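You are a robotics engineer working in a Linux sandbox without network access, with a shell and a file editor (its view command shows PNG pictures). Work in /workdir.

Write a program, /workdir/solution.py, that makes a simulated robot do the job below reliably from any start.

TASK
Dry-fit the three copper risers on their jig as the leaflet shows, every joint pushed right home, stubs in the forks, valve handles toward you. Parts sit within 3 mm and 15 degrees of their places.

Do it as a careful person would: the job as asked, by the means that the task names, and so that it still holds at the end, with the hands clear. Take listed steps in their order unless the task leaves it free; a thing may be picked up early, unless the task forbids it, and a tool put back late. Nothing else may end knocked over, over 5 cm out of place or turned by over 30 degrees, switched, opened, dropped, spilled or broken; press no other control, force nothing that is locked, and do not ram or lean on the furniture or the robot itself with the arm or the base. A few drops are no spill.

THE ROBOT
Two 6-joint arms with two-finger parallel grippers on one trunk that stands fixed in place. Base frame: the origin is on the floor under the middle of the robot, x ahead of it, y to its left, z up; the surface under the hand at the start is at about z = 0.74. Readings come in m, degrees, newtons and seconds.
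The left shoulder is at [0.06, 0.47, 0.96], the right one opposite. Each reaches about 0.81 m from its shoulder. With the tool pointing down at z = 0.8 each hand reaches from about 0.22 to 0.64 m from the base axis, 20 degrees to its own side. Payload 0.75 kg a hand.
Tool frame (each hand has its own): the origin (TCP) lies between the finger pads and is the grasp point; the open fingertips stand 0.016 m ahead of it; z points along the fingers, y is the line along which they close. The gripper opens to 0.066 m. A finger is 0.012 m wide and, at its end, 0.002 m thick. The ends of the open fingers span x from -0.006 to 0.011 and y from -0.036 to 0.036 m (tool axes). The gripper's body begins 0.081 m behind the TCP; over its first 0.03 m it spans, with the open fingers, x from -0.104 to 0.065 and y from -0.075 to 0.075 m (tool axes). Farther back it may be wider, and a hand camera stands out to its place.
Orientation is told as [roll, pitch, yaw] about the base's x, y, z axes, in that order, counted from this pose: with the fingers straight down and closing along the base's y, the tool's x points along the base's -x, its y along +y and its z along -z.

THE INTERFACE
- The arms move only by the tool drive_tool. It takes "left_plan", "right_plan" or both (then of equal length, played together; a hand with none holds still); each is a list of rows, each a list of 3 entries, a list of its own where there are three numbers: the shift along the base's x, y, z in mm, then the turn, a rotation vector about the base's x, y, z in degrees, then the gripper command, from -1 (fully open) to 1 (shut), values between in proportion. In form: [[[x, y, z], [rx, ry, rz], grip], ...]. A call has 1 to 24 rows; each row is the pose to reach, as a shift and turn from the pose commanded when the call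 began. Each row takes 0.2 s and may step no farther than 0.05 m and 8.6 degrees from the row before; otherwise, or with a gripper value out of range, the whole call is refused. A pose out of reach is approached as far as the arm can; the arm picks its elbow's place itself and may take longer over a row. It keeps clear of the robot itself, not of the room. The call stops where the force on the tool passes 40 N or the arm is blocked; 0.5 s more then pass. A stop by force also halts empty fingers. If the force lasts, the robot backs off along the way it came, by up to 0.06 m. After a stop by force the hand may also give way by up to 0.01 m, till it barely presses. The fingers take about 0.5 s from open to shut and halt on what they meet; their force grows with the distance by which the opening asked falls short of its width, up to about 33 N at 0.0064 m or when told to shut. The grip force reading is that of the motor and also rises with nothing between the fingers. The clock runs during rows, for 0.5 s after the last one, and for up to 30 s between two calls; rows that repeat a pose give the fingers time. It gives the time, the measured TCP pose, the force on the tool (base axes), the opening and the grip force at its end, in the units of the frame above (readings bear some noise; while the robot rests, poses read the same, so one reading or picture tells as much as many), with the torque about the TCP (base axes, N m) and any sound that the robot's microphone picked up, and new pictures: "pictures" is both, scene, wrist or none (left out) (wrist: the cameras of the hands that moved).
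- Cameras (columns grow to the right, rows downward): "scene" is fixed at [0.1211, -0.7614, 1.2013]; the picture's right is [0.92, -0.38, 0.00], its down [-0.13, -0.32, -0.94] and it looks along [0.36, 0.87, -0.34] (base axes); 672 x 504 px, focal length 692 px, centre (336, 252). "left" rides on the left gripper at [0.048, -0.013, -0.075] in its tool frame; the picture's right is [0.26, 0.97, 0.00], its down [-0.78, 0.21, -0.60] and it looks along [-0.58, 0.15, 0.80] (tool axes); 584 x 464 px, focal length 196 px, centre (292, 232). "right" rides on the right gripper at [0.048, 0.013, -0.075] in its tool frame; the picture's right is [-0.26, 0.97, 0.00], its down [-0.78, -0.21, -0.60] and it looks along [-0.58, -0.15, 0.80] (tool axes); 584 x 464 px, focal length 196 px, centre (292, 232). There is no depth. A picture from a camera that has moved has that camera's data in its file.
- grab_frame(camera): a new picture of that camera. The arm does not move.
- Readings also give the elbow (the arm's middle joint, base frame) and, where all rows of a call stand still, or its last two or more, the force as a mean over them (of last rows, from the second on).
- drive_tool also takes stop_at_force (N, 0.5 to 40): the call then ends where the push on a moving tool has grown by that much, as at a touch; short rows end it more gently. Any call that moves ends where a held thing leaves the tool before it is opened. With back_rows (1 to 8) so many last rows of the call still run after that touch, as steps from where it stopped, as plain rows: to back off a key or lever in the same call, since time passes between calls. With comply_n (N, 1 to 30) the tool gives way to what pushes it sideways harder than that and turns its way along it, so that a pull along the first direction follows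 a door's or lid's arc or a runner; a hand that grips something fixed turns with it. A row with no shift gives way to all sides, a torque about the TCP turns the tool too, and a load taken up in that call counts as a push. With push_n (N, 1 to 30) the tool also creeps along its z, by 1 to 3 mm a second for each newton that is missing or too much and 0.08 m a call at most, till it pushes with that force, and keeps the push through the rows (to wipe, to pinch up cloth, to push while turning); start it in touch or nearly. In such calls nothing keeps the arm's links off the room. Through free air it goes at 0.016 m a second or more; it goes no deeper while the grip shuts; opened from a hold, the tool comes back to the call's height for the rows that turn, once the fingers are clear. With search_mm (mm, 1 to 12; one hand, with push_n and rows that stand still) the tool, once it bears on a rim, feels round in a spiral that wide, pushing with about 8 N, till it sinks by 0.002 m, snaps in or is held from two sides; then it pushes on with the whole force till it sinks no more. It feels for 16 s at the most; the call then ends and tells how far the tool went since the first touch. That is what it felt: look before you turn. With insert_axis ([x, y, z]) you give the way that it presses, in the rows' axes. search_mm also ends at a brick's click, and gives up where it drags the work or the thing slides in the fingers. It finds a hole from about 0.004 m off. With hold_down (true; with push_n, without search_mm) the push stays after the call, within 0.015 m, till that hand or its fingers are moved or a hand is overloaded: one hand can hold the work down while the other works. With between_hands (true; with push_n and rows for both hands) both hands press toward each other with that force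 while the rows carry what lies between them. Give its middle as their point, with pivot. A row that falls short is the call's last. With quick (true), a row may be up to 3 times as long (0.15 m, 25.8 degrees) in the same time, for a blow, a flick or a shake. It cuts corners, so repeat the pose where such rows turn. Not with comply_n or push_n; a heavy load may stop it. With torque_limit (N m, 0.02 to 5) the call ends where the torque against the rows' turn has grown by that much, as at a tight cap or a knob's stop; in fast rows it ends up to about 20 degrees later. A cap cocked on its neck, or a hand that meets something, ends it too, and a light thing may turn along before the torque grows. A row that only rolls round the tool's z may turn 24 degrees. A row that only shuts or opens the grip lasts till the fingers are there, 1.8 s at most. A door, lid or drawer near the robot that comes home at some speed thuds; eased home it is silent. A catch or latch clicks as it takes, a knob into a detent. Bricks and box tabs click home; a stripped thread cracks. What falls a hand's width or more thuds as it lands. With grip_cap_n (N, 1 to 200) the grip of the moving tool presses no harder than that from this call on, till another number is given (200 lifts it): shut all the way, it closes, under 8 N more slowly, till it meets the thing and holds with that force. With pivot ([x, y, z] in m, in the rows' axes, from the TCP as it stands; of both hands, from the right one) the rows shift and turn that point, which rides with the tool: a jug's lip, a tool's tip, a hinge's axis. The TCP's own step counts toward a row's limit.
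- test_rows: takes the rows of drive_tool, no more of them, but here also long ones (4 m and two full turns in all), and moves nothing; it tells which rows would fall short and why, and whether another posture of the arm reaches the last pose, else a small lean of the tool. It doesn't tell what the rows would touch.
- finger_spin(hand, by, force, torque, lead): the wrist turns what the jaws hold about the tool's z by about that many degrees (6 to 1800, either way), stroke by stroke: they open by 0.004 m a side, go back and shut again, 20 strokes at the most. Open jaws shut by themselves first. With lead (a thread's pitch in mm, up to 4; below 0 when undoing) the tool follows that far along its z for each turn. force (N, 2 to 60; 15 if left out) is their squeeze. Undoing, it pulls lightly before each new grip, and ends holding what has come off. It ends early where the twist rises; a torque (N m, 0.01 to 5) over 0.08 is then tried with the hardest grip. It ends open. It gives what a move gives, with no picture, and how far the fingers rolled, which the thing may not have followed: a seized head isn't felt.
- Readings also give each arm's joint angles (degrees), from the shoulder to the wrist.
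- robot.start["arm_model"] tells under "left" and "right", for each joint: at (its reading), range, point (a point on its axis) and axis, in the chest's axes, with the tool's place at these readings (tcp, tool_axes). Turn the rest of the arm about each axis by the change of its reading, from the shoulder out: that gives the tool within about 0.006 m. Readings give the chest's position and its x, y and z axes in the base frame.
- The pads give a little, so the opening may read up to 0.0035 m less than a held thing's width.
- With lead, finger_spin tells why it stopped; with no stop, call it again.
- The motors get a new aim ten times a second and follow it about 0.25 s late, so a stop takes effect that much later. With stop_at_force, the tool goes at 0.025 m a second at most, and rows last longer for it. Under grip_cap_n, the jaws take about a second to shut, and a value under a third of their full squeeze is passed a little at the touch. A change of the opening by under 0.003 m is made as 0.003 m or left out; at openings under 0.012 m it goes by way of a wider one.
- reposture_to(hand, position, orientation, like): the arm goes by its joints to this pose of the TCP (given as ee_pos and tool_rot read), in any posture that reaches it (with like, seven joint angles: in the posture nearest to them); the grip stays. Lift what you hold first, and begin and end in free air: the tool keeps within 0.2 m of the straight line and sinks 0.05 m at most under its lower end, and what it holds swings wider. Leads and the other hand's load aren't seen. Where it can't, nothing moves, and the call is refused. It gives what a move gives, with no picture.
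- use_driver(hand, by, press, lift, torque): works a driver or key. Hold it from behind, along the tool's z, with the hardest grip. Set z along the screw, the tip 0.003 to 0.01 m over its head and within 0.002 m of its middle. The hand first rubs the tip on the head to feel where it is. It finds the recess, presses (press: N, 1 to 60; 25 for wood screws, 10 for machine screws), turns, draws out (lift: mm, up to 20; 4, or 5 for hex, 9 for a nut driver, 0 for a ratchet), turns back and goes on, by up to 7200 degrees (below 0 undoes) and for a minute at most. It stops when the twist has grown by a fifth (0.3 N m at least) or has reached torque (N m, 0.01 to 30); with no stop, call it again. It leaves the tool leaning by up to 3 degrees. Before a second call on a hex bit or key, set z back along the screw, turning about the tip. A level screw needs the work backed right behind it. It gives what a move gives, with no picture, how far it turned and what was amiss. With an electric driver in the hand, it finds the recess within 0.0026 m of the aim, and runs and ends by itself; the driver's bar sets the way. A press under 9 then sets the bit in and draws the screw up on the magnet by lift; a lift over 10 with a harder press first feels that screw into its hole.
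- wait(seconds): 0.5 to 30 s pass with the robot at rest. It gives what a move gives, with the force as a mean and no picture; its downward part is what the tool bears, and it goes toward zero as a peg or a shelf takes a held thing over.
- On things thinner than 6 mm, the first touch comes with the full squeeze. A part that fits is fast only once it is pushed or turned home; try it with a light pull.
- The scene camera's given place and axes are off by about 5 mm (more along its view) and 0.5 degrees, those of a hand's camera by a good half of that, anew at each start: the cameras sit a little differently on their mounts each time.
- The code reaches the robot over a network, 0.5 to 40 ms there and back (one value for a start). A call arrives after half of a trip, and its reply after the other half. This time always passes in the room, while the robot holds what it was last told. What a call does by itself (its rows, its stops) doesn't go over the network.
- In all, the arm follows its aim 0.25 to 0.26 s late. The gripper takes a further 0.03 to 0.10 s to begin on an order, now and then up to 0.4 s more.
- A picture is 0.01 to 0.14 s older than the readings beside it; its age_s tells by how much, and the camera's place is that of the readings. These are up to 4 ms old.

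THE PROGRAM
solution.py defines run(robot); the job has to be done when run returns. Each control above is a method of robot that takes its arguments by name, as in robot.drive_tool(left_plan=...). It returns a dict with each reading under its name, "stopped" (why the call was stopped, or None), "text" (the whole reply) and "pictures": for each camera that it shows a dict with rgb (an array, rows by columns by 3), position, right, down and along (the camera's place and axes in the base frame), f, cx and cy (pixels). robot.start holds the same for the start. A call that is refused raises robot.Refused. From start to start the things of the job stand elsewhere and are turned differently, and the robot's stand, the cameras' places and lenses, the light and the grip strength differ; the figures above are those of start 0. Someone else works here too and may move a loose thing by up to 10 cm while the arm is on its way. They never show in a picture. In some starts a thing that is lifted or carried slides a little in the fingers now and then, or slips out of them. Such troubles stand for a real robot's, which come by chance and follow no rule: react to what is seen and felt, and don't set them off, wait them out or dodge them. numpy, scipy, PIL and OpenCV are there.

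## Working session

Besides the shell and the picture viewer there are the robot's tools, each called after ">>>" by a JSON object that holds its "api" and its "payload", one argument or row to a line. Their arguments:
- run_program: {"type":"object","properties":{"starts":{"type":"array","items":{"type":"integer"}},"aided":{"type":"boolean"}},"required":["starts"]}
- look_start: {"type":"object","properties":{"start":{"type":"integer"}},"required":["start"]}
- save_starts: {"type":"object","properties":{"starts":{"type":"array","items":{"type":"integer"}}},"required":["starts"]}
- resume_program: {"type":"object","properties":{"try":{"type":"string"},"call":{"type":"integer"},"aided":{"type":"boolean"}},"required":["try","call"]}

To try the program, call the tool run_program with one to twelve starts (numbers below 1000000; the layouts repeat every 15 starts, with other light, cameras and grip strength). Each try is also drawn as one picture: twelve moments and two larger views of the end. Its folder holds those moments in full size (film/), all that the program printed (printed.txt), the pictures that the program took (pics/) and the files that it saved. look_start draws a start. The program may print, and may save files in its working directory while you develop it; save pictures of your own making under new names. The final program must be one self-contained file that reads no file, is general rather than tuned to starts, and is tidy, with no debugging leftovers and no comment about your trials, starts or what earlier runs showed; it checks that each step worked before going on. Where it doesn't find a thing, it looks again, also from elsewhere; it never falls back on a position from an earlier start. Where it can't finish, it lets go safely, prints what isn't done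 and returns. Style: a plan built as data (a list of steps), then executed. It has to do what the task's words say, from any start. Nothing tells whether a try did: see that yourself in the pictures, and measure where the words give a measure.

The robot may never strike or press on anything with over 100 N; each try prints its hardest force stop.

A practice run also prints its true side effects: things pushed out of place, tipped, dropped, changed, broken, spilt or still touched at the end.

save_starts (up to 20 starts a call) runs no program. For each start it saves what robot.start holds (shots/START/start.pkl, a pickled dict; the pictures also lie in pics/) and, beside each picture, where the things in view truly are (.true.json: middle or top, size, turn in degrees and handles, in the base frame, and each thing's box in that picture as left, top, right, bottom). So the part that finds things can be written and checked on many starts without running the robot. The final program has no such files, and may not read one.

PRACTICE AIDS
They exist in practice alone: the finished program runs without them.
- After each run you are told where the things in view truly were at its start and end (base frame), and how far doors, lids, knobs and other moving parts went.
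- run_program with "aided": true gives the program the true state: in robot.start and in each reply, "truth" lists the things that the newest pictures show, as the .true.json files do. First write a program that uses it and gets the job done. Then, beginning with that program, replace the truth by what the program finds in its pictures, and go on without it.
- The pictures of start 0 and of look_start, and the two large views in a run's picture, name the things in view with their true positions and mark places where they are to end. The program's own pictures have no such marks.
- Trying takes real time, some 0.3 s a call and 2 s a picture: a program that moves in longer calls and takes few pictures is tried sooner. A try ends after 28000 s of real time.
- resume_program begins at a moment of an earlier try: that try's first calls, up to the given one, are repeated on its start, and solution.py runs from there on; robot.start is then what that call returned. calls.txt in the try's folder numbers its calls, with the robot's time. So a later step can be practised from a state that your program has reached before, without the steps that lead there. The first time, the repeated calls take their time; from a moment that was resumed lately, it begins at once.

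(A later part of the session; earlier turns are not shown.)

View /workdir/tmp/m.png

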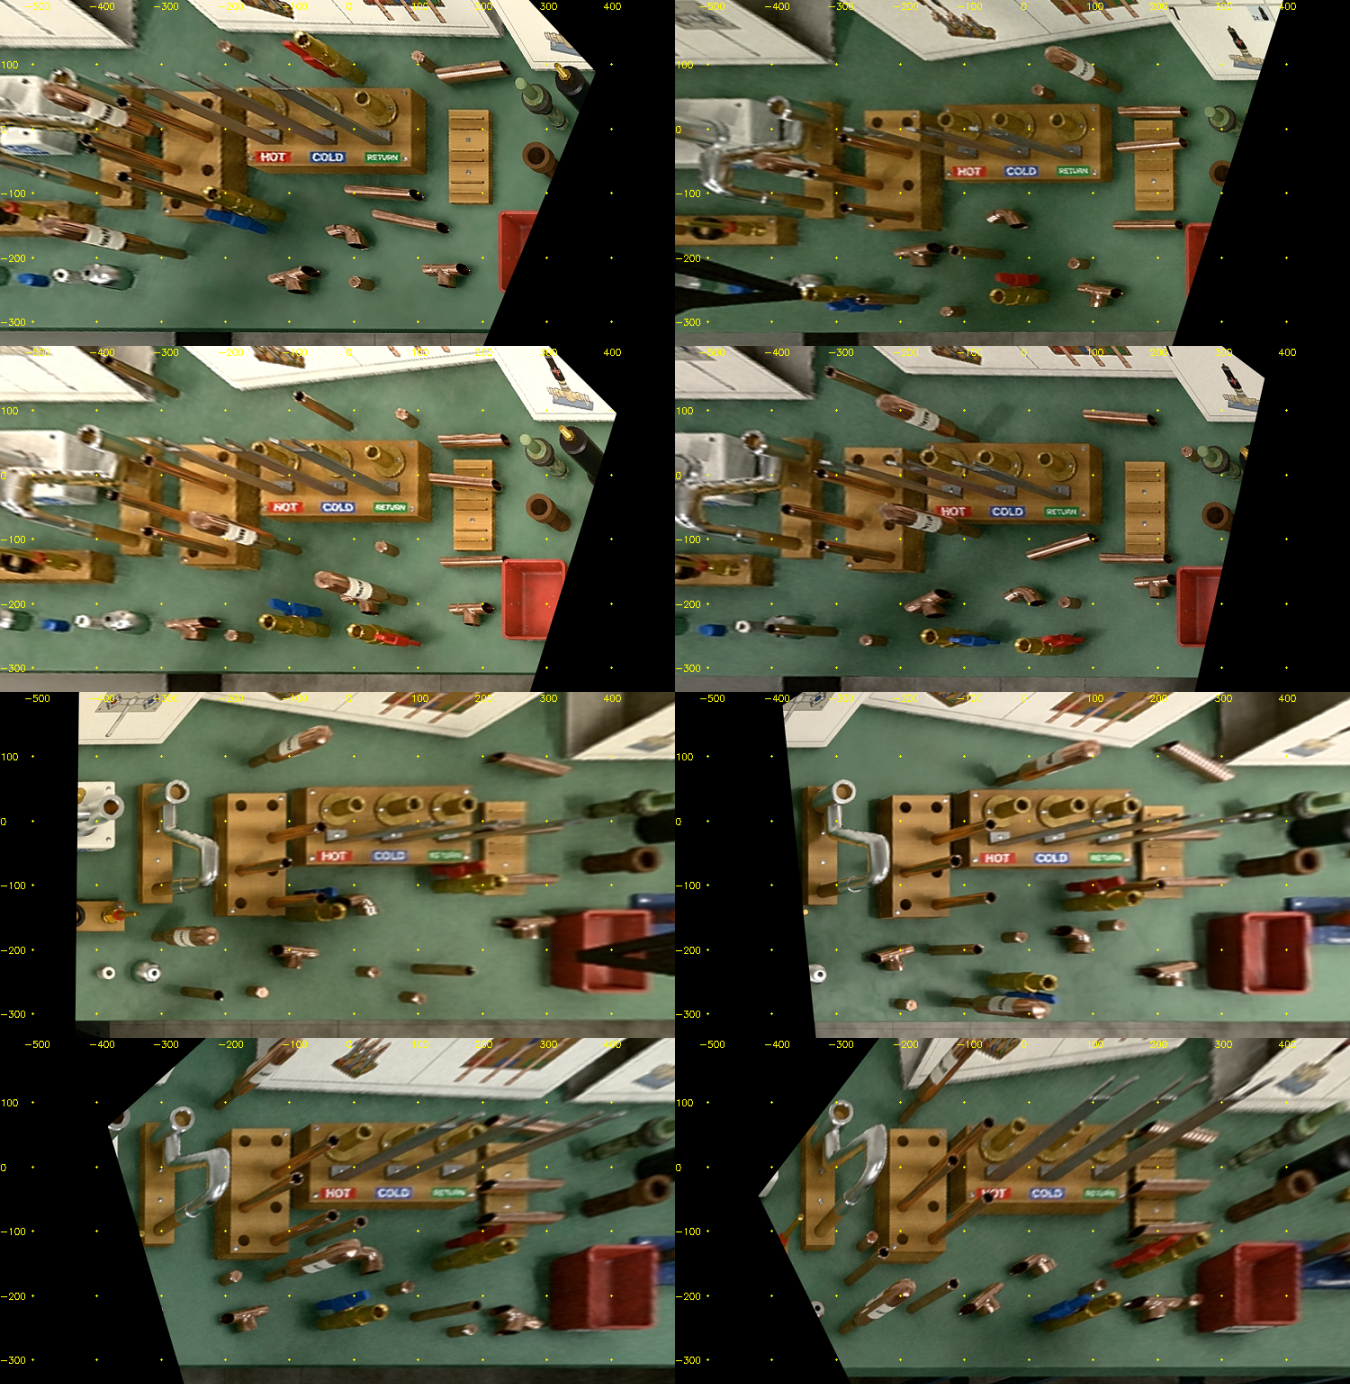

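```bash
cd /workdir; ls -la; ls dev tmp runs; cat solution.py
```

```text
total 40
drwxr-xr-x  8 agent agent 4096 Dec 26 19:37 .
drwxr-xr-x 22 root  root  4096 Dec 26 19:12 ..
drwxr-xr-x  3 agent agent 4096 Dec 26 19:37 dev
drwxr-xr-x  2 agent agent 4096 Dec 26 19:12 pics
drwxr-xr-x  7 agent agent 4096 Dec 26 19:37 runs
drwxr-xr-x 17 agent agent 4096 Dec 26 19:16 shots
-rw-r--r--  1 agent agent 1755 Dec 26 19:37 solution.py
drwxr-xr-x  3 agent agent 4096 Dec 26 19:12 start0
drwxr-xr-x  2 agent agent 4096 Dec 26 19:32 tmp
dev:
__pycache__
cal.py
cal45.py
dims.py
fiterr.py
fitsag.py
geo.py
kin.py
load.py
mont.py
mv.py
ortho.py
sfm.py

runs:
002_start2
003_start6
004_start6
005_start6
006_start6

tmp:
cal45.pkl
lay.png
leaf.png
lst.py
m.png
m2.png
scenes0.png
scenes1.png
scenes2.png
scenes3.png
work.png
import sys; sys.path.insert(0,'/workdir/dev')
from mv import *
np.set_printoptions(suppress=True,linewidth=200,precision=2)
def run(robot):
    a=A(robot); out=open('exp.txt','w')
    a.goq(**{h:np.radians([0,-20,100,0,80,0]) for h in SIDE})
    h='right'; p=np.array([.50,-.06,.90]); a.go(h,p,lean(azim(h,p),35,20))
    q0=a.q[h].copy()
    def show(tag,r):
        print(tag,'t',r['clock'],'q',np.degrees(joints(r,h)-q0),'p',(pose(r,h)[0]-p)*1000,r[h+'_wrist_force'],r[h+'_torque'],r['stopped'] or '',file=out)
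    show('start',a.r)
    for t in (.5,1,5): show('wait',robot.wait(seconds=t))
    for j in range(6):
        for d in (3,2.5,2,1.5,1,.5,0,-3,-2.5,-2,-1.5,-1,0):
            q=q0.copy(); q[j]+=np.radians(d); a.q[h]=q; a.play({h:[fk(h,q)]*3}); show(f'j{j} {d}',a.r)
            if abs(d)==3: show('   wait',robot.wait(seconds=2))
    a.g[h]=1
    p=np.array([.48,-.28,.80]); a.go(h,p+[0,0,.1],lean(azim(h,p),20,0)); a.go(h,p,lean(azim(h,p),20,0)); q0=a.q[h].copy(); R=lean(azim(h,p),20,0)
    for z in (-20,-40,-50,-60,-70,-80,-90,-80,-70,-60,-50,-20):
        a.play({h:[(p+[0,0,z/1000],R)]*3}); q=a.solve(h,*a.cmd[h]); show(f'z{z} qc {np.degrees(q-q0)}',a.r)
    r=robot.drive_tool(right_plan=[[[0,0,-10*i],[0,0,0],1] for i in range(1,8)],stop_at_force=5); show('stop',r); print(r['text'],file=out)
    r=robot.drive_tool(right_plan=[[[0,0,0],[0,0,0],1]]*3); show('zero',r)
    r=robot.drive_tool(right_plan=[[[0,0,0],[0,0,0],1]]*10,push_n=10); show('push',r); print(r['text'],file=out)
    r=robot.drive_tool(right_plan=[[[0,0,0],[0,0,0],1]]*3); show('zero',r)
    r=robot.drive_tool(right_plan=[[[0,0,30],[0,0,0],1]]*3); show('up30',r)
    r=robot.drive_tool(right_plan=[[[0,0,30],[0,0,0],1]]*3); show('up30',r)
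    a.save(); out.close()
```

```bash
cd /workdir; cat dev/kin.py dev/mv.py dev/geo.py
```

```text
import numpy as np
from scipy.spatial.transform import Rotation as Rot
R0=np.diag([-1.,1,-1])
SIDE={'right':1.,'left':-1.}
UP,FORE,HAND=np.hypot(.3,.06),.3,.1997
UPA=np.arctan2(.06,.3)
C=np.array([[0,0,1.],[0,1,0],[-1,0,0]])
LO=np.radians([-175,-104,2,-175,-105,-175]); HI=np.radians([175,70,178,175,126,175])
def rx(a): c,s=np.cos(a),np.sin(a); return np.array([[1,0,0],[0,c,-s],[0,s,c]])
def ry(a): c,s=np.cos(a),np.sin(a); return np.array([[c,0,s],[0,1,0],[-s,0,c]])
def rz(a): c,s=np.cos(a),np.sin(a); return np.array([[c,-s,0],[s,c,0],[0,0,1]])
def rv(w): return Rot.from_rotvec(w).as_matrix()
def vr(R): return Rot.from_matrix(R).as_rotvec()
def shoulder(h): return np.array([.06,-.47*SIDE[h],.96])
def fk(h,q,full=False):
    S=shoulder(h); A=rz(q[0])
    E=S+A@np.array([np.sin(q[1]+UPA),0,np.cos(q[1]+UPA)])*UP
    F=A@ry(q[1]+q[2]-np.pi/2); W=E+F[:,0]*FORE
    G=F@rx(q[3]); H=G@ry(q[4]); R=H@rx(q[5])@C
    p=W+H[:,0]*HAND
    if full: return p,R,np.array([S,S,E,W,W,W]),np.array([[0,0,1.],A[:,1],A[:,1],F[:,0],G[:,1],H[:,0]])
    return p,R
def jac(h,q):
    p,R,P,A=fk(h,q,True)
    return np.vstack([np.cross(A,p-P).T,A.T])
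def ik(h,p,R):
    W=np.asarray(p)-R[:,2]*HAND-shoulder(h)
    a=np.arctan2(W[1],W[0]); r=np.hypot(W[0],W[1]); d=np.hypot(r,W[2])
    c=(d*d-UP**2-FORE**2)/(2*UP*FORE)
    if abs(c)>1: return []
    b=np.arccos(c); t=np.arctan2(r,W[2])-np.arctan2(FORE*np.sin(b),UP+FORE*c)
    q1=t-UPA; q2=b+UPA
    M=(rz(a)@ry(q1+q2-np.pi/2)).T@R@C.T
    out=[]
    for s in (1,-1):
        q4=s*np.arccos(np.clip(M[0,0],-1,1))
        q=np.array([a,q1,q2,np.arctan2(s*M[1,0],-s*M[2,0]),q4,np.arctan2(s*M[0,1],s*M[0,2])])
        if np.all(q>LO) and np.all(q<HI): out.append(q)
    return out
def joints(r,h):
    a=np.radians(r[h+'_joint angles']); s=SIDE[h]
    return np.array([s*a[0],a[1],a[3],s*a[4],a[5],s*a[6]])
def pose(r,h):
    return np.array(r[h+'_ee_pos']), Rot.from_euler('xyz',r[h+'_tool_rot'],degrees=True).as_matrix()@R0
def lean(az,tilt,roll):
    "tool leaning outward along azimuth az by tilt; roll 0: camera under, 180: camera on top (degrees)"
    return rz(np.radians(az))@ry(-np.radians(tilt))@R0@rz(np.radians(roll))
def azim(h,p):
    d=np.asarray(p)-shoulder(h); return np.degrees(np.arctan2(d[1],d[0]))
from kin import *
import time,pickle
class A:
    def __init__(s,robot):
        s.robot=robot; s.r=robot.start; s.log=[dict(r=s.r,cmd=None)]
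        s.cmd={h:(pose(s.r,h)[0]+[.0012,.0013*SIDE[h],.0085],R0) for h in SIDE}; s.q={h:joints(s.r,h) for h in SIDE}; s.g={h:-1 for h in SIDE}
    def path(s,h,q):
        q0=s.q[h]
        for n in range(1,200):
            P=[fk(h,q0+(q-q0)*i/n) for i in range(n+1)]
            if all(np.linalg.norm(a[0]-b[0])<.035 and np.linalg.norm(vr(a[1]@b[1].T))<np.radians(7.8) for a,b in zip(P,P[1:])): return P[1:]
    def play(s,paths,pics=None,**k):
        n=max(len(p) for p in paths.values())
        for i in range(0,n,24):
            a={}
            m=min(n,i+24)
            for h,P in paths.items():
                P=[P[min(j,len(P)-1)] for j in range(i,m)]
                a[h+'_plan']=[[list((p-s.cmd[h][0])*1000),list(np.degrees(vr(R@s.cmd[h][1].T))),s.g[h]] for p,R in P]
                s.cmd[h]=P[-1]
            if pics and m==n: a['pictures']=pics
            s.r=s.robot.drive_tool(**a,**k)
            s.log.append(dict(r=s.r,cmd=dict(s.cmd),args=a,k=k))
            short=[(k_,v) for k_,v in s.r.items() if 'reach' in k_]
            if short or s.r['stopped']: print('!!',short,s.r['stopped'])
        return s.r
    def goq(s,pics=None,**qs):
        P={h:s.path(h,np.array(q)) for h,q in qs.items()}
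        s.play(P,pics)
        for h,q in qs.items(): s.q[h]=np.array(q)
        return s.r
    def solve(s,h,p,R):
        Q=ik(h,p,R)
        if not Q: return None
        return min(Q,key=lambda q:np.abs(q-s.q[h]).sum())
    def go(s,h,p,R,pics=None):
        q=s.solve(h,p,R)
        if q is None: print('no ik',p); return
        s.goq(pics,**{h:q})
        pm,Rm=pose(s.r,h)

        return s.r
    def save(s): pickle.dump(s.log,open('log.pkl','wb'))
from kin import *
import cv2
from scipy.spatial import ConvexHull
from scipy.ndimage import map_coordinates
MM=1e-3
X_,Y_,Z_=np.eye(3)
def unit(v): return v/np.maximum(np.linalg.norm(v,axis=-1,keepdims=True),1e-12)
def frame(R=None,p=(0,0,0)):
    T=np.eye(4); T[:3,3]=p
    if R is not None: T[:3,:3]=R
    return T
def inv(T): return frame(T[:3,:3].T,-T[:3,:3].T@T[:3,3])
def app(T,P): return np.asarray(P)@T[:3,:3].T+T[:3,3]
class Rod:
    def __init__(s,a,b,d,lines='sab',bore=0):
        s.a,s.b,s.r,s.lines,s.bore=np.array(a)*MM,np.array(b)*MM,d*MM/2,lines,bore*MM/2
        s.len=np.linalg.norm(s.b-s.a); s.u=(s.b-s.a)/s.len
        s.e1=unit(np.cross(s.u,Y_ if abs(s.u[1])<.9 else X_)); s.e2=np.cross(s.u,s.e1)
    def dist(s,P):
        d=P-s.a; t=d@s.u; r=np.sqrt(np.maximum((d*d).sum(-1)-t*t,0))-s.r; t=np.abs(t-s.len/2)-s.len/2
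        return np.minimum(np.maximum(r,t),0)+np.hypot(np.maximum(r,0),np.maximum(t,0))
    def hides(s,P,eye,grow):
        d=eye-P; o=P-s.a; ot,dt=o@s.u,d@s.u+1e-12; o=o-ot[:,None]*s.u; d=d-dt[:,None]*s.u
        a,b,c=(d*d).sum(1)+1e-15,(o*d).sum(1),(o*o).sum(1)-(s.r+grow)**2
        root=np.sqrt(np.maximum(b*b-a*c,0)); t0,t1=(-grow-ot)/dt,(s.len+grow-ot)/dt
        return np.maximum(np.maximum((-b-root)/a,np.minimum(t0,t1)),0)<np.minimum(np.minimum((-b+root)/a,np.maximum(t0,t1)),1)
    def outline(s,eye,step):
        P,T,N=[],[],[]
        if 's' in s.lines:
            v=eye-s.a; v=v-(v@s.u)*s.u; D=np.linalg.norm(v)
            if D>1.2*s.r:
                v=v/D; c=s.r/D; n=max(2,int(s.len/step)); t=(np.arange(n)+.5)/n*s.len
                for sg in (1,-1):
                    out=c*v+sg*np.sqrt(1-c*c)*np.cross(s.u,v)
                    P.append(s.a+t[:,None]*s.u+s.r*out); T.append(np.tile(s.u,(n,1))); N.append(np.tile(out,(n,1)))
        for k,c,r,sg in (('a',s.a,s.r,-1),('b',s.b,s.r,1),('A',s.a,s.bore,-1),('B',s.b,s.bore,1)):
            if k in s.lines:
                n=max(8,int(2*np.pi*r/step)); t=np.arange(n)[:,None]*2*np.pi/n; out=np.cos(t)*s.e1+np.sin(t)*s.e2
                P.append(c+r*out); T.append(np.cross(s.u,out)); N.append(out+sg*s.u if k.islower() else -out)
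        return P,T,N
class Hull:
    def __init__(s,pts,lines=True):
        s.pts=np.array(pts,float)*MM; H=ConvexHull(s.pts); s.planes=np.unique(H.equations.round(7),axis=0); s.edges=[]
        for i,near in enumerate(H.neighbors):
            for k,j in enumerate(near):
                if lines and i<j and H.equations[i,:3]@H.equations[j,:3]<.9:
                    s.edges.append((*s.pts[np.delete(H.simplices[i],k)],unit(H.equations[i,:3]+H.equations[j,:3])))
    def dist(s,P): return (P@s.planes[:,:3].T+s.planes[:,3]).max(-1)
    def hides(s,P,eye,grow):
        h=P@s.planes[:,:3].T+s.planes[:,3]-grow; d=(eye-P)@s.planes[:,:3].T+1e-12; t=-h/d
        return np.where(d<0,t,0).max(1).clip(0)<np.where(d>0,t,1).min(1).clip(max=1)
    def outline(s,eye,step):
        P,T,N=[],[],[]
        for a,b,out in s.edges:
            n=int(np.linalg.norm(b-a)/step)
            if n: P.append(a+((np.arange(n)+.5)/n)[:,None]*(b-a)); T.append(np.tile(unit(b-a),(n,1))); N.append(np.tile(out,(n,1)))
        return P,T,N
def box(x,y,z,lines=True): return Hull([(a,b,c) for a in x for b in y for c in z],lines)
def outline(shape,eye,step):
    L=[s.outline(eye,step) for s in shape]
    return [np.concatenate([x for l in L for x in l[k]]) for k in range(3)]
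def hidden(shape,T,P,eye,grow=-.25*MM):
    Ti=inv(T); P,eye=app(Ti,P),app(Ti,eye)
    return np.any([s.hides(P,eye,grow) for s in shape],axis=0)
def finger(s,w,lines=False):
    return Hull([(x*k,s*(w/2/MM+y),z) for x,ys,z in ((5.3,(.8,3),16),(28,(6.6,27),-50),(20,(8,27),-76)) for y in ys for k in (1,-1)],lines)
def project(v,P):
    c=(np.asarray(P)-v['t'])@v['R']; return c[...,:2]/np.maximum(c[...,2:],1e-3)*v['f']+[v['cx']-.5,v['cy']-.5]
def feat(v):
    if 'F' not in v:
        L=np.log(cv2.GaussianBlur(v['rgb'].astype(np.float32),(0,0),.6)+20)
        v['F']=np.dstack([L.mean(2)*.6,(L[...,0]-L[...,1])*1.6,(L[...,0]+L[...,1])/2-L[...,2]])
    return v['F']
def sample(img,uv):
    sh=uv.shape[:-1]; u=uv.reshape(-1,2).astype(np.float32); n=len(u); u=np.pad(u,((0,-n%1024),(0,0))).reshape(-1,1024,2)
    o=cv2.remap(img,u,None,cv2.INTER_LINEAR,borderMode=cv2.BORDER_REPLICATE)
    return o.reshape(-1,*img.shape[2:])[:n].reshape(*sh,*img.shape[2:])
def profiles(v,shape,T,others,reach,step=2*MM):
    "visible outline points, their picture normals, edge strength along the normals"
    P,Tn,N=outline(shape,app(inv(T),v['t']),step); idx=np.arange(len(P)); P=app(T,P); Tn=Tn@T[:3,:3].T
    uv=project(v,P); h,w=v['rgb'].shape[:2]
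    ok=(uv[:,0]>4)&(uv[:,0]<w-5)&(uv[:,1]>4)&(uv[:,1]<h-5)&((P-v['t'])@v['R'][:,2]>.02)
    for sh,To,g in [(shape,T,-.25*MM)]+others+v.get('own',[]):
        if ok.any(): ok[ok]=~hidden(sh,To,P[ok],v['t'],g)
    if ok.sum()<3: return None
    P,Tn,uv,idx=P[ok],Tn[ok],uv[ok],idx[ok]
    t=unit(project(v,P+1e-4*Tn)-uv); n=t[:,::-1]*[1,-1]
    G=np.stack([((project(v,P+1e-4*e)-uv)*n).sum(1)/1e-4 for e in np.eye(3)],1)
    s=np.arange(-reach-.5,reach+.75,.5)
    at=uv[:,None]+s[None,:,None]*n[:,None]
    c=sum(sample(feat(v),at+k*t[:,None]) for k in (-1,0,1))/3
    g=np.linalg.norm(c[:,2:]-c[:,:-2],axis=2)
    return dict(P=P,uv=uv,n=n,G=G,g=g,s=s[1:-1],idx=idx)
def peaks(g,s):
    l,m,r=g[:,:-2],g[:,1:-1],g[:,2:]
    top=(m>=l)&(m>r); off=s[1:-1]+.25*(l-r)/np.minimum(l-2*m+r,-1e-6)*top
    return off,top*m*m/(m*m+.06**2)
def draw(v,items,scale=2,col=(0,255,255)):
    im=cv2.resize(v['rgb'][...,::-1],None,fx=scale,fy=scale,interpolation=cv2.INTER_CUBIC)
    for k,(sh,T) in enumerate(items):
        p=profiles(v,sh,T,[(a,b,0) for j,(a,b) in enumerate(items) if j!=k],1,1.5*MM)
        if p:
            for u in ((p['uv']+.5)*scale).astype(int): im[u[1],u[0]]=col
    return im
```

```bash
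cd /workdir; cat dev/sfm.py dev/cal.py dev/load.py dev/dims.py tmp/lst.py
```

```text
import sys; sys.path.insert(0,'/workdir/dev')
from kin import *
import pickle,cv2,itertools
from scipy.optimize import least_squares
from scipy.sparse import lil_matrix
import scipy.sparse as sp, scipy.sparse.linalg as spl
def camR(p): 
    M=np.array([p['right'],p['down'],p['along']]).T; u,_,v=np.linalg.svd(M); return u@v
def views(run):
    L=pickle.load(open(run+'/log.pkl','rb')); V=[]
    for i,l in enumerate(L):
        for c,p in (l['r'].get('pictures') or {}).items():
            if c=='scene' and i!=2: continue
            V.append(dict(i=i,c=c,rgb=p['rgb'],R=camR(p),t=np.array(p['position']),f=p['f'],cx=p['cx'],cy=p['cy'],r=l['r'],cmd=l['cmd']))
    return V
def feats(V):
    sift=cv2.SIFT_create(3500,contrastThreshold=0.02,enable_precise_upscale=True)
    masks={}
    for c in SIDE:
        G=[cv2.cvtColor(v['rgb'],cv2.COLOR_RGB2GRAY) for v in V if v['c']==c]
        if G: masks[c]=cv2.erode((np.percentile(G,85,axis=0)>45).astype(np.uint8),np.ones((9,9)))
    for v in V:
        g=cv2.cvtColor(v['rgb'],cv2.COLOR_RGB2GRAY)
        k,d=sift.detectAndCompute(g,masks.get(v['c']))
        v['uv']=np.array([x.pt for x in k])+.5; d=np.sqrt(d/d.sum(1,keepdims=True)); v['d']=d.astype(np.float32)
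        v['n']=(v['uv']-[v['cx'],v['cy']])/v['f']
def rays(v,n): 
    d=np.c_[n,np.ones(len(n))]@v['R'].T; return d/np.linalg.norm(d,axis=1,keepdims=True)
def tracks(V,tol):
    par={}
    def find(x):
        while par.setdefault(x,x)!=x: par[x]=par[par[x]]; x=par[x]
        return x
    for a,b in itertools.combinations(range(len(V)),2):
        A,B=V[a],V[b]
        S=A['d']@B['d'].T; j=S.argmax(1); s=S[np.arange(len(j)),j]; back=S.argmax(0)
        S[np.arange(len(j)),j]=-1; s2=S.max(1)
        ok=(back[j]==np.arange(len(j)))&(np.sqrt(np.maximum(2-2*s,0))<.75*np.sqrt(2-2*s2))
        i=np.nonzero(ok)[0]; j=j[ok]
        if len(i)<15: continue
        da,db=rays(A,A['n'][i]),rays(B,B['n'][j]); bl=B['t']-A['t']
        n=np.cross(da,bl); n/=np.linalg.norm(n,axis=1,keepdims=True)
        ok=np.abs((n*db).sum(1))<tol; i,j=i[ok],j[ok]
        if len(i)<15: continue
        if tol>.02:
            E,m=cv2.findEssentialMat(A['n'][i],B['n'][j],np.eye(3),cv2.RANSAC,.999,1/200)
            if m is None or m.sum()<15: continue
            m=m.ravel()>0; i,j=i[m],j[m]
        for x,y in zip(i,j): par[find((a,x))]=find((b,y))
    G={}
    for k in list(par): G.setdefault(find(k),[]).append(k)
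    return [g for g in G.values() if len(g)>=3 and len({a for a,_ in g})==len(g)]
def tri(V,g):
    A=np.zeros((3,3)); b=np.zeros(3); D=[]
    for a,n in g:
        d=rays(V[a],np.array([n]))[0]; P=np.eye(3)-np.outer(d,d); A+=P; b+=P@V[a]['t']; D.append(d)
    return np.linalg.solve(A,b), np.linalg.eigvalsh(A)[0]/len(g)
def skew(v):
    S=np.zeros(v.shape[:-1]+(3,3)); S[...,0,1]=-v[...,2];S[...,0,2]=v[...,1];S[...,1,2]=-v[...,0]; return S-np.swapaxes(S,-1,-2)
def ba(V,T,scales,anchors=()):
    X=[];O=[]
    for g in T:
        g=[(a,V[a]['n'][k]) for a,k in g]
        x,c=tri(V,g)
        if c>.004 and np.linalg.norm(x-[.5,0,.8])<.7 and all((x-V[a]['t'])@V[a]['R'][:,2]>.05 for a,_ in g):
            O+=[(a,len(X),*n) for a,n in g]; X.append(x)
    X=np.array(X); O=np.array(O); ci=O[:,0].astype(int); pi=O[:,1].astype(int); n=O[:,2:]
    F=np.array([v['f'] for v in V])[ci]; nc=len(V)
    for sc in scales:
        R=np.array([v['R'] for v in V]); t=np.array([v['t'] for v in V])
        d=X[pi]-t[ci]; Pc=np.einsum('nji,nj->ni',R[ci],d); Pc[:,2]=np.maximum(Pc[:,2],.02)
        r=(Pc[:,:2]/Pc[:,2:]-n)*F[:,None]; e=np.linalg.norm(r,axis=1); w=1/np.sqrt(1+(e/sc)**2)/max(sc,.4)
        Jp=np.zeros((len(n),2,3)); Jp[:,0,0]=Jp[:,1,1]=1; Jp[:,:,2]=-Pc[:,:2]/Pc[:,2:]; Jp*=(F*w/Pc[:,2])[:,None,None]
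        JX=Jp@np.swapaxes(R[ci],1,2); Jc=np.concatenate([-JX,JX@skew(d)],2)
        rows=np.arange(2*len(n)).reshape(-1,2,1)
        J=sp.coo_matrix((np.r_[Jc.ravel(),JX.ravel()],(np.r_[np.broadcast_to(rows,Jc.shape).ravel(),np.broadcast_to(rows,JX.shape).ravel()],np.r_[np.broadcast_to((6*ci)[:,None,None]+np.arange(6),Jc.shape).ravel(),np.broadcast_to((6*nc+3*pi)[:,None,None]+np.arange(3),JX.shape).ravel()]))).tocsr()
        pr=np.concatenate([np.r_[v['t']-v['t0'],vr(v['R']@v['R0'].T)] for v in V]); pw=np.tile([1/.01]*3+[1/.06]*3,nc)**2
        H=J.T@J+sp.diags(np.r_[pw,np.full(3*len(X),1e2)]); g=J.T@(r*w[:,None]).ravel(); g[:6*nc]+=pw*pr
        dx=-spl.spsolve(H.tocsc(),g)
        for k,v in enumerate(V): v['t']=v['t']+dx[6*k:6*k+3]; v['R']=rv(dx[6*k+3:6*k+6])@v['R']
        X+=dx[6*nc:].reshape(-1,3)
    print('pts',len(X),'obs',len(n),'median',np.median(e),'per view',np.bincount(ci[e<1],minlength=nc))
    good=np.bincount(pi,e>1.2)==0
    return X[good]
if __name__=='__main__':
    run=sys.argv[1]; V=views(run); feats(V)
    for v in V: v['R0']=v['R']; v['t0']=v['t']
    X=ba(V,tracks(V,.15),[20,10,5,3,2,1,1,.7,.7,.5,.5])
    X=ba(V,tracks(V,.008),[2,1,.7,.5,.5,.5])
    for v in V: 
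        del v['d']
    pickle.dump((V,X),open(run+'/sfm.pkl','wb'))
    for v in V: print(v['i'],v['c'],np.round((v['t']-v['t0'])*1000,1),np.round(np.degrees(vr(v['R']@v['R0'].T)),2))
import sys; sys.path.insert(0,'/workdir/dev')
from sfm import *
np.set_printoptions(suppress=True,linewidth=200,precision=2)
NP=20
def campose(v,y):
    h=v['c']; dq=y[:6]
    p0,Ra=v['fk']; p1,Rb=fk(h,v['q']+dq); dR=Rb@Ra.T; S=shoulder(h)
    Rc=dR@v['R0']@rv(y[6:9]); tc=p1+dR@(v['t0']-p0)+dR@v['Rt']@y[9:12]
    B=rv(y[12:15]); return B@Rc, S+B@(tc-S)+y[15:18]
def kba(V,T,Y,scales,sig,loose=(.0003,.001)):
    X=[];O=[]
    for g in T:
        g=[(a,V[a]['n'][k]) for a,k in g]
        x,c=tri(V,g)
        if c>.004 and np.linalg.norm(x-[.5,0,.8])<.7 and all((x-V[a]['t'])@V[a]['R'][:,2]>.05 for a,_ in g):
            O+=[(a,len(X),*n) for a,n in g]; X.append(x)
    X=np.array(X); O=np.array(O); ci=O[:,0].astype(int); pi=O[:,1].astype(int); n=O[:,2:]
    F=np.array([v['f'] for v in V])[ci]; nc=len(V); arm=[int(v['c']=='left') for v in V]
    for sc in scales:
        R=np.array([v['R'] for v in V]); t=np.array([v['t'] for v in V])
        d=X[pi]-t[ci]; Pc=np.einsum('nji,nj->ni',R[ci],d); Pc[:,2]=np.maximum(Pc[:,2],.02)
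        r=(Pc[:,:2]/Pc[:,2:]-n)*F[:,None]; e=np.linalg.norm(r,axis=1); w=1/np.sqrt(1+(e/sc)**2)/max(sc,.4)
        Jp=np.zeros((len(n),2,3)); Jp[:,0,0]=Jp[:,1,1]=1; Jp[:,:,2]=-Pc[:,:2]/Pc[:,2:]; Jp*=(F*w/Pc[:,2])[:,None,None]
        JX=Jp@np.swapaxes(R[ci],1,2); Jc=np.concatenate([-JX,JX@skew(d)],2)
        rows=np.arange(2*len(n)).reshape(-1,2,1); N=6*nc+3*len(X)+2*NP
        J=sp.coo_matrix((np.r_[Jc.ravel(),JX.ravel()],(np.r_[np.broadcast_to(rows,Jc.shape).ravel(),np.broadcast_to(rows,JX.shape).ravel()],np.r_[np.broadcast_to((6*ci)[:,None,None]+np.arange(6),Jc.shape).ravel(),np.broadcast_to((6*nc+3*pi)[:,None,None]+np.arange(3),JX.shape).ravel()])),shape=(2*len(n),N)).tocsr()
        K=np.zeros((6*nc,N)); kr=np.zeros(6*nc); W=1/np.repeat(loose,3)
        for k,v in enumerate(V):
            def f(y): Rc,tc=campose(v,y); return np.r_[v['t']-tc,vr(v['R']@Rc.T)]*W
            y=Y[arm[k]]; f0=f(y); kr[6*k:6*k+6]=f0; K[6*k:6*k+6,6*k:6*k+6]=np.diag(W)
            for j in range(NP): K[6*k:6*k+6,N-2*NP+NP*arm[k]+j]=(f(y+1e-5*np.eye(NP)[j])-f0)/1e-5
        K=sp.csr_matrix(K); pw=np.tile(1/sig**2,2)
        H=J.T@J+K.T@K+sp.diags(np.r_[np.zeros(6*nc),np.full(3*len(X),1e2),pw]); g=J.T@(r*w[:,None]).ravel()+K.T@kr; g[-2*NP:]+=pw*Y.ravel()
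        dx=-spl.spsolve(H.tocsc(),g)
        for k,v in enumerate(V): v['t']=v['t']+dx[6*k:6*k+3]; v['R']=rv(dx[6*k+3:6*k+6])@v['R']
        X+=dx[6*nc:-2*NP].reshape(-1,3); Y+=dx[-2*NP:].reshape(2,NP)
    k=kr.reshape(-1,6)/W
    print('pts',len(X),'median',np.median(e).round(3),'cost',np.log(1+(e/.5)**2).sum().round(0),(kr**2).sum().round(0),'kin rms mm',np.sqrt((k[:,:3]**2).mean(0))*1000,'deg',np.degrees(np.sqrt((k[:,3:]**2).mean(0))))
    for y in Y: print('  off',np.degrees(y[:6]),'cam',np.degrees(y[6:9]),y[9:12]*1000,'base',np.degrees(y[12:15]),y[15:18]*1000)
    return X[np.bincount(pi,e>1.2)==0]
if __name__=='__main__':
    run=sys.argv[1]; V=[v for v in views(run) if v['c']!='scene' and v['i']]; feats(V)
    for v in V:
        v['R0']=v['R']; v['t0']=v['t']; v['q']=joints(v['r'],v['c']); v['fk']=fk(v['c'],v['q']); v['Rt']=pose(v['r'],v['c'])[1]
    sig=np.r_[[.03]*6,[.006]*3,[.003]*3,[1e-6]*8]
    Y=np.zeros((2,NP))
    kba(V,tracks(V,.15),Y,[20,10,5,3,2,1,1,.7],sig)
    T=tracks(V,.008)
    X=kba(V,T,Y,[2,1,.7,.5,.5],sig)
    pickle.dump(([{k:x for k,x in v.items() if k!='d'} for v in V],X,Y),open(run+'/cal.pkl','wb'))
    sig=np.r_[[.03]*6,[.006]*3,[.003]*3,[.01]*3,[.005]*3,[1e-6]*2]
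    X=kba(V,T,Y,[2,1,.7,.5,.5],sig)
    pickle.dump(([{k:x for k,x in v.items() if k!='d'} for v in V],X,Y),open(run+'/cal2.pkl','wb'))
import sys; sys.path.insert(0,'/workdir/dev'); sys.path.insert(0,'/workdir/tmp')
from cal import *
from ortho import *
from mont import mont
def load(run,Y):
    V=[v for v in views(run) if v['c']!='scene' and v['i']]
    L=pickle.load(open(run+'/log.pkl','rb'))
    for v in V:
        k=v['i']
        while 'left_ee_pos' not in L[k]['r']: k-=1
        v['r']=L[k]['r']
        v['R0']=v['R']; v['t0']=v['t']; v['q']=joints(v['r'],v['c']); v['fk']=fk(v['c'],v['q']); v['Rt']=pose(v['r'],v['c'])[1]
        v['R'],v['t']=campose(v,Y[int(v['c']=='left')])
    return V
def tool(r,h,Y):
    y=Y[int(h=='left')]; q=joints(r,h); p0,Ra=fk(h,q); p1,Rb=fk(h,q+y[:6]); p,R=pose(r,h); dR=Rb@Ra.T
    B=rv(y[12:15]); S=shoulder(h)
    return S+B@(p1+dR@(p-p0)-S)+y[15:18],B@dR@R
def plane(v,o,ex,ey,u0,u1,w0,w1,res,step=.01,gam=1):
    ex=np.array(ex,float); ey=np.array(ey,float)
    im=ortho(v,np.array(o)+u0*ex+w1*ey,ex,-ey,int((u1-u0)/res),int((w1-w0)/res),res)
    if gam!=1: im=(255*(im/255.)**gam).astype(np.uint8)
    for w in np.arange(np.ceil(w0/step)*step,w1,step):
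        r=int(round((w1-w)/res)); cv2.putText(im,'%d'%round(w*1000),(0,r+4),0,.33,(0,255,255))
        for u in np.arange(np.ceil(u0/step)*step,u1,step): cv2.circle(im,(int(round((u-u0)/res)),r),1,(0,255,255),-1)
    for u in np.arange(np.ceil(u0/step)*step,u1,step): cv2.putText(im,'%d'%round(u*1000),(int((u-u0)/res)-8,10),0,.33,(0,255,255))
    return im
import sys; sys.path.insert(0,'/workdir/dev')
from load import *
from geo import *
V,X,Y=pickle.load(open('tmp/cal45.pkl','rb')); D={v['i']:v for v in V}
V=[v for v in V if v['i']<130]
for v in V:
    p,R=tool(v['r'],v['c'],Y); v['own']=[([finger(s,.066) for s in (1,-1)],frame(R,p),2*MM)]
def fit(name,make,par,others=[],maxd=.22,sigs=(2,1.5,1,.7,.7),step=2*MM):
    keys=list(par); x=np.array([par[k] for k in keys],float)
    for sig in sigs:
        sh,T=make(**dict(zip(keys,x))); alt=[make(**dict(zip(keys,x+.002*e))) for e in np.eye(len(x))]
        J=[];O=[];W=[]
        for v in V:
            if np.linalg.norm(v['t']-T[:3,3])>maxd: continue
            p=profiles(v,sh,T,others,5,step)
            if not p: continue
            cols=[]
            for s2,T2 in alt:
                P2=app(T2,outline(s2,app(inv(T2),v['t']),step)[0])
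                cols.append(((P2[p['idx']]-p['P'])*p['G']).sum(1)/.002 if len(P2)>p['idx'].max() else np.zeros(len(p['P'])))
            o,w=peaks(p['g'],p['s']); J.append(np.array(cols).T); O.append(o); W.append(w)
        J,O,W=map(np.concatenate,(J,O,W)); J[np.abs(J)>20]=0; d=np.zeros(len(x))
        for it in range(8):
            k=W*np.exp(-.5*((O-(J@d)[:,None])/sig)**2); tot=k.sum(1); m=(k*O).sum(1)/(tot+1e-9); w=tot/(tot+.15)
            d=np.linalg.solve(J.T@(J*w[:,None])+np.eye(len(x))*3,J.T@(w*m))
        x+=d
    out=dict(zip(keys,x.round(1).tolist())); print(name,out,len(J),w.mean().round(2)); return make(**out)
def T6(x,y,z,yaw,rl=0,pt=0): return frame(rz(np.radians(yaw))@ry(np.radians(pt))@rx(np.radians(rl)),np.array([x,y,z])*MM)
def jig(x,y,z,yaw,rl,pt,x0,x1,w,sp,fd,fh,cd,ch,bd,f0,f1,fw,nw,n0,n1,n2,top):
    S=[box((x0,x1),(-w,w),(-19.9,0))]
    for k,n in ((1,n0),(0,n1),(-1,n2)):
        c=k*sp
        S+=[Rod((0,c,0),(0,c,fh),fd,'b'),Rod((0,c,fh),(0,c,ch),cd,'sbB',bd),box((f0,f1),(c-fw,c+fw),(0,n)),box((f0,f1),(c-fw,c-nw),(n,n+top)),box((f0,f1),(c+nw,c+fw),(n,n+top))]
    return S,T6(x,y,z,yaw,rl,pt)
J=fit('jig',jig,dict(x=545,y=-1,z=760,yaw=0,rl=0,pt=0,x0=-80.3,x1=34.3,w=119.3,sp=80,fd=48.2,fh=3,cd=22,ch=20.1,bd=16.2,f0=-50.1,f1=-46.3,fw=14.3,nw=9,n0=77,n1=77,n2=77,top=15.1),sigs=(3,2,2,1.5,1,.7,.7))
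oth=[(*J,0)]
def tee(x,y,z,yaw,L,d,m,B): return [Rod((0,0,0),(0,0,12.7),d,'sa'),Rod((0,0,12.7),(0,0,L-12.7),m,'s'),Rod((0,0,L-12.7),(0,0,L),d,'sb'),Rod((0,0,L/2),(12.7-B,0,L/2),m,'s'),Rod((12.7-B,0,L/2),(-B,0,L/2),d,'sb')],T6(x,y,z,yaw,90)@frame(p=(0,0,-L/2*MM))
def elbow(x,y,z,yaw,L,B,d,m,S):
    a=np.linspace(0,np.pi/2,5); r=L-S; P=np.c_[-r+r*np.cos(a),0*a,S+r*np.sin(a)]
    return [Rod((0,0,0),(0,0,S),d,'sab'),Rod((S-B,0,L),(-B,0,L),d,'sab')]+[Rod(p,q,m,'s') for p,q in zip(P,P[1:])],T6(x,y,z,yaw,90)@frame(p=(0,0,-L*MM))
def tube(x,y,z,L,d): return [Rod((0,0,0),(0,0,L),d,'sab')],T6(x,y,z,0)
def lying(x,y,z,yaw,L,d): return [Rod((0,0,-L/2),(0,0,L/2),d,'sab')],T6(x,y,z,yaw,90)
def valve(x,y,z,yaw,L,d,bd,hw,h0,h1,ww,wl,w0,w1):
    return [Rod((0,0,0),(0,0,13),d,'sa'),Rod((0,0,13),(0,0,L-13),27,''),Rod((0,0,L-13),(0,0,L),d,'sbB',bd),box((-h1,-h0),(-hw,hw),(L/2-hw,L/2+hw)),box((-w1,-w0),(-ww,ww),(L/2-wl,L/2+wl))],T6(x,y,z,yaw)
def arr(x,y,z,d,S,D,l0,l1): return [Rod((0,0,0),(0,0,S),d,'sa'),Rod((0,0,S+5),(0,0,l0),D,'sb'),Rod((0,0,l0),(0,0,l1),D,'sb'),Rod((0,0,l1),(0,0,68),D,'s')],T6(x,y,z,0)
I=[J,fit('tee',tee,dict(x=299,y=-86,z=749,yaw=-11,L=50.1,d=17.5,m=16,B=25)),
fit('elbow',elbow,dict(x=391,y=-17,z=749,yaw=-47,L=28.5,B=28.5,d=17.5,m=16,S=12.7),sigs=(3,3,2,2,1,.7)),
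fit('cap',tube,dict(x=433,y=-26,z=740,L=14.5,d=17.5),oth),fit('cap',tube,dict(x=425,y=62,z=740,L=14.5,d=17.5),oth),
fit('short',tube,dict(x=306,y=251,z=740,L=45.1,d=16)),fit('med',tube,dict(x=504,y=172,z=760,L=51,d=16)),fit('med',tube,dict(x=408,y=172,z=760,L=51,d=16)),
fit('long',lying,dict(x=442,y=-190,z=754,yaw=0,L=95.1,d=16)),fit('long',lying,dict(x=538,y=-190,z=754,yaw=0,L=95.1,d=16)),
fit('valve',valve,dict(x=396,y=-103,z=740,yaw=0,L=49,d=22,bd=16,hw=7.1,h0=17,h1=34.3,ww=3,wl=21.2,w0=23,w1=35.3),sigs=(3,2,2,1,.7)),
fit('arr',arr,dict(x=363,y=210,z=740,d=16,S=20.1,D=26,l0=37.1,l1=57.1),sigs=(3,2,2,1,.7))]
mont([draw(D[i],I)[:600,:1168] for i in (116,126)],'tmp/m.png',1)
import json,pickle,glob,sys
def truth(i):
    T={}
    for c in ['scene','left','right']:
        for t in json.load(open(f'shots/{i}/pics/000_{c}.true.json'))['things']:
            T[(t['name'],tuple(t['centre']))]=t
    return list(T.values())
if __name__=='__main__':
  for i in range(15):
    d=pickle.load(open(f'shots/{i}/start.pkl','rb'))
    T=truth(i)
    print(i,len(T),'scene',d['pictures']['scene']['position'],round(d['pictures']['scene']['f']),d['pictures']['left']['f'],d['pictures']['right']['f'],'L',d['left_ee_pos'],'R',d['right_ee_pos'],d['arm_model']['left']['point'][1],d['chest position'])
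    if i<5:
      for t in sorted(T,key=lambda t:t['name']): print('   ',t['name'],t['centre'],t['yaw'],t['tilt'], t.get('handles',''))
```

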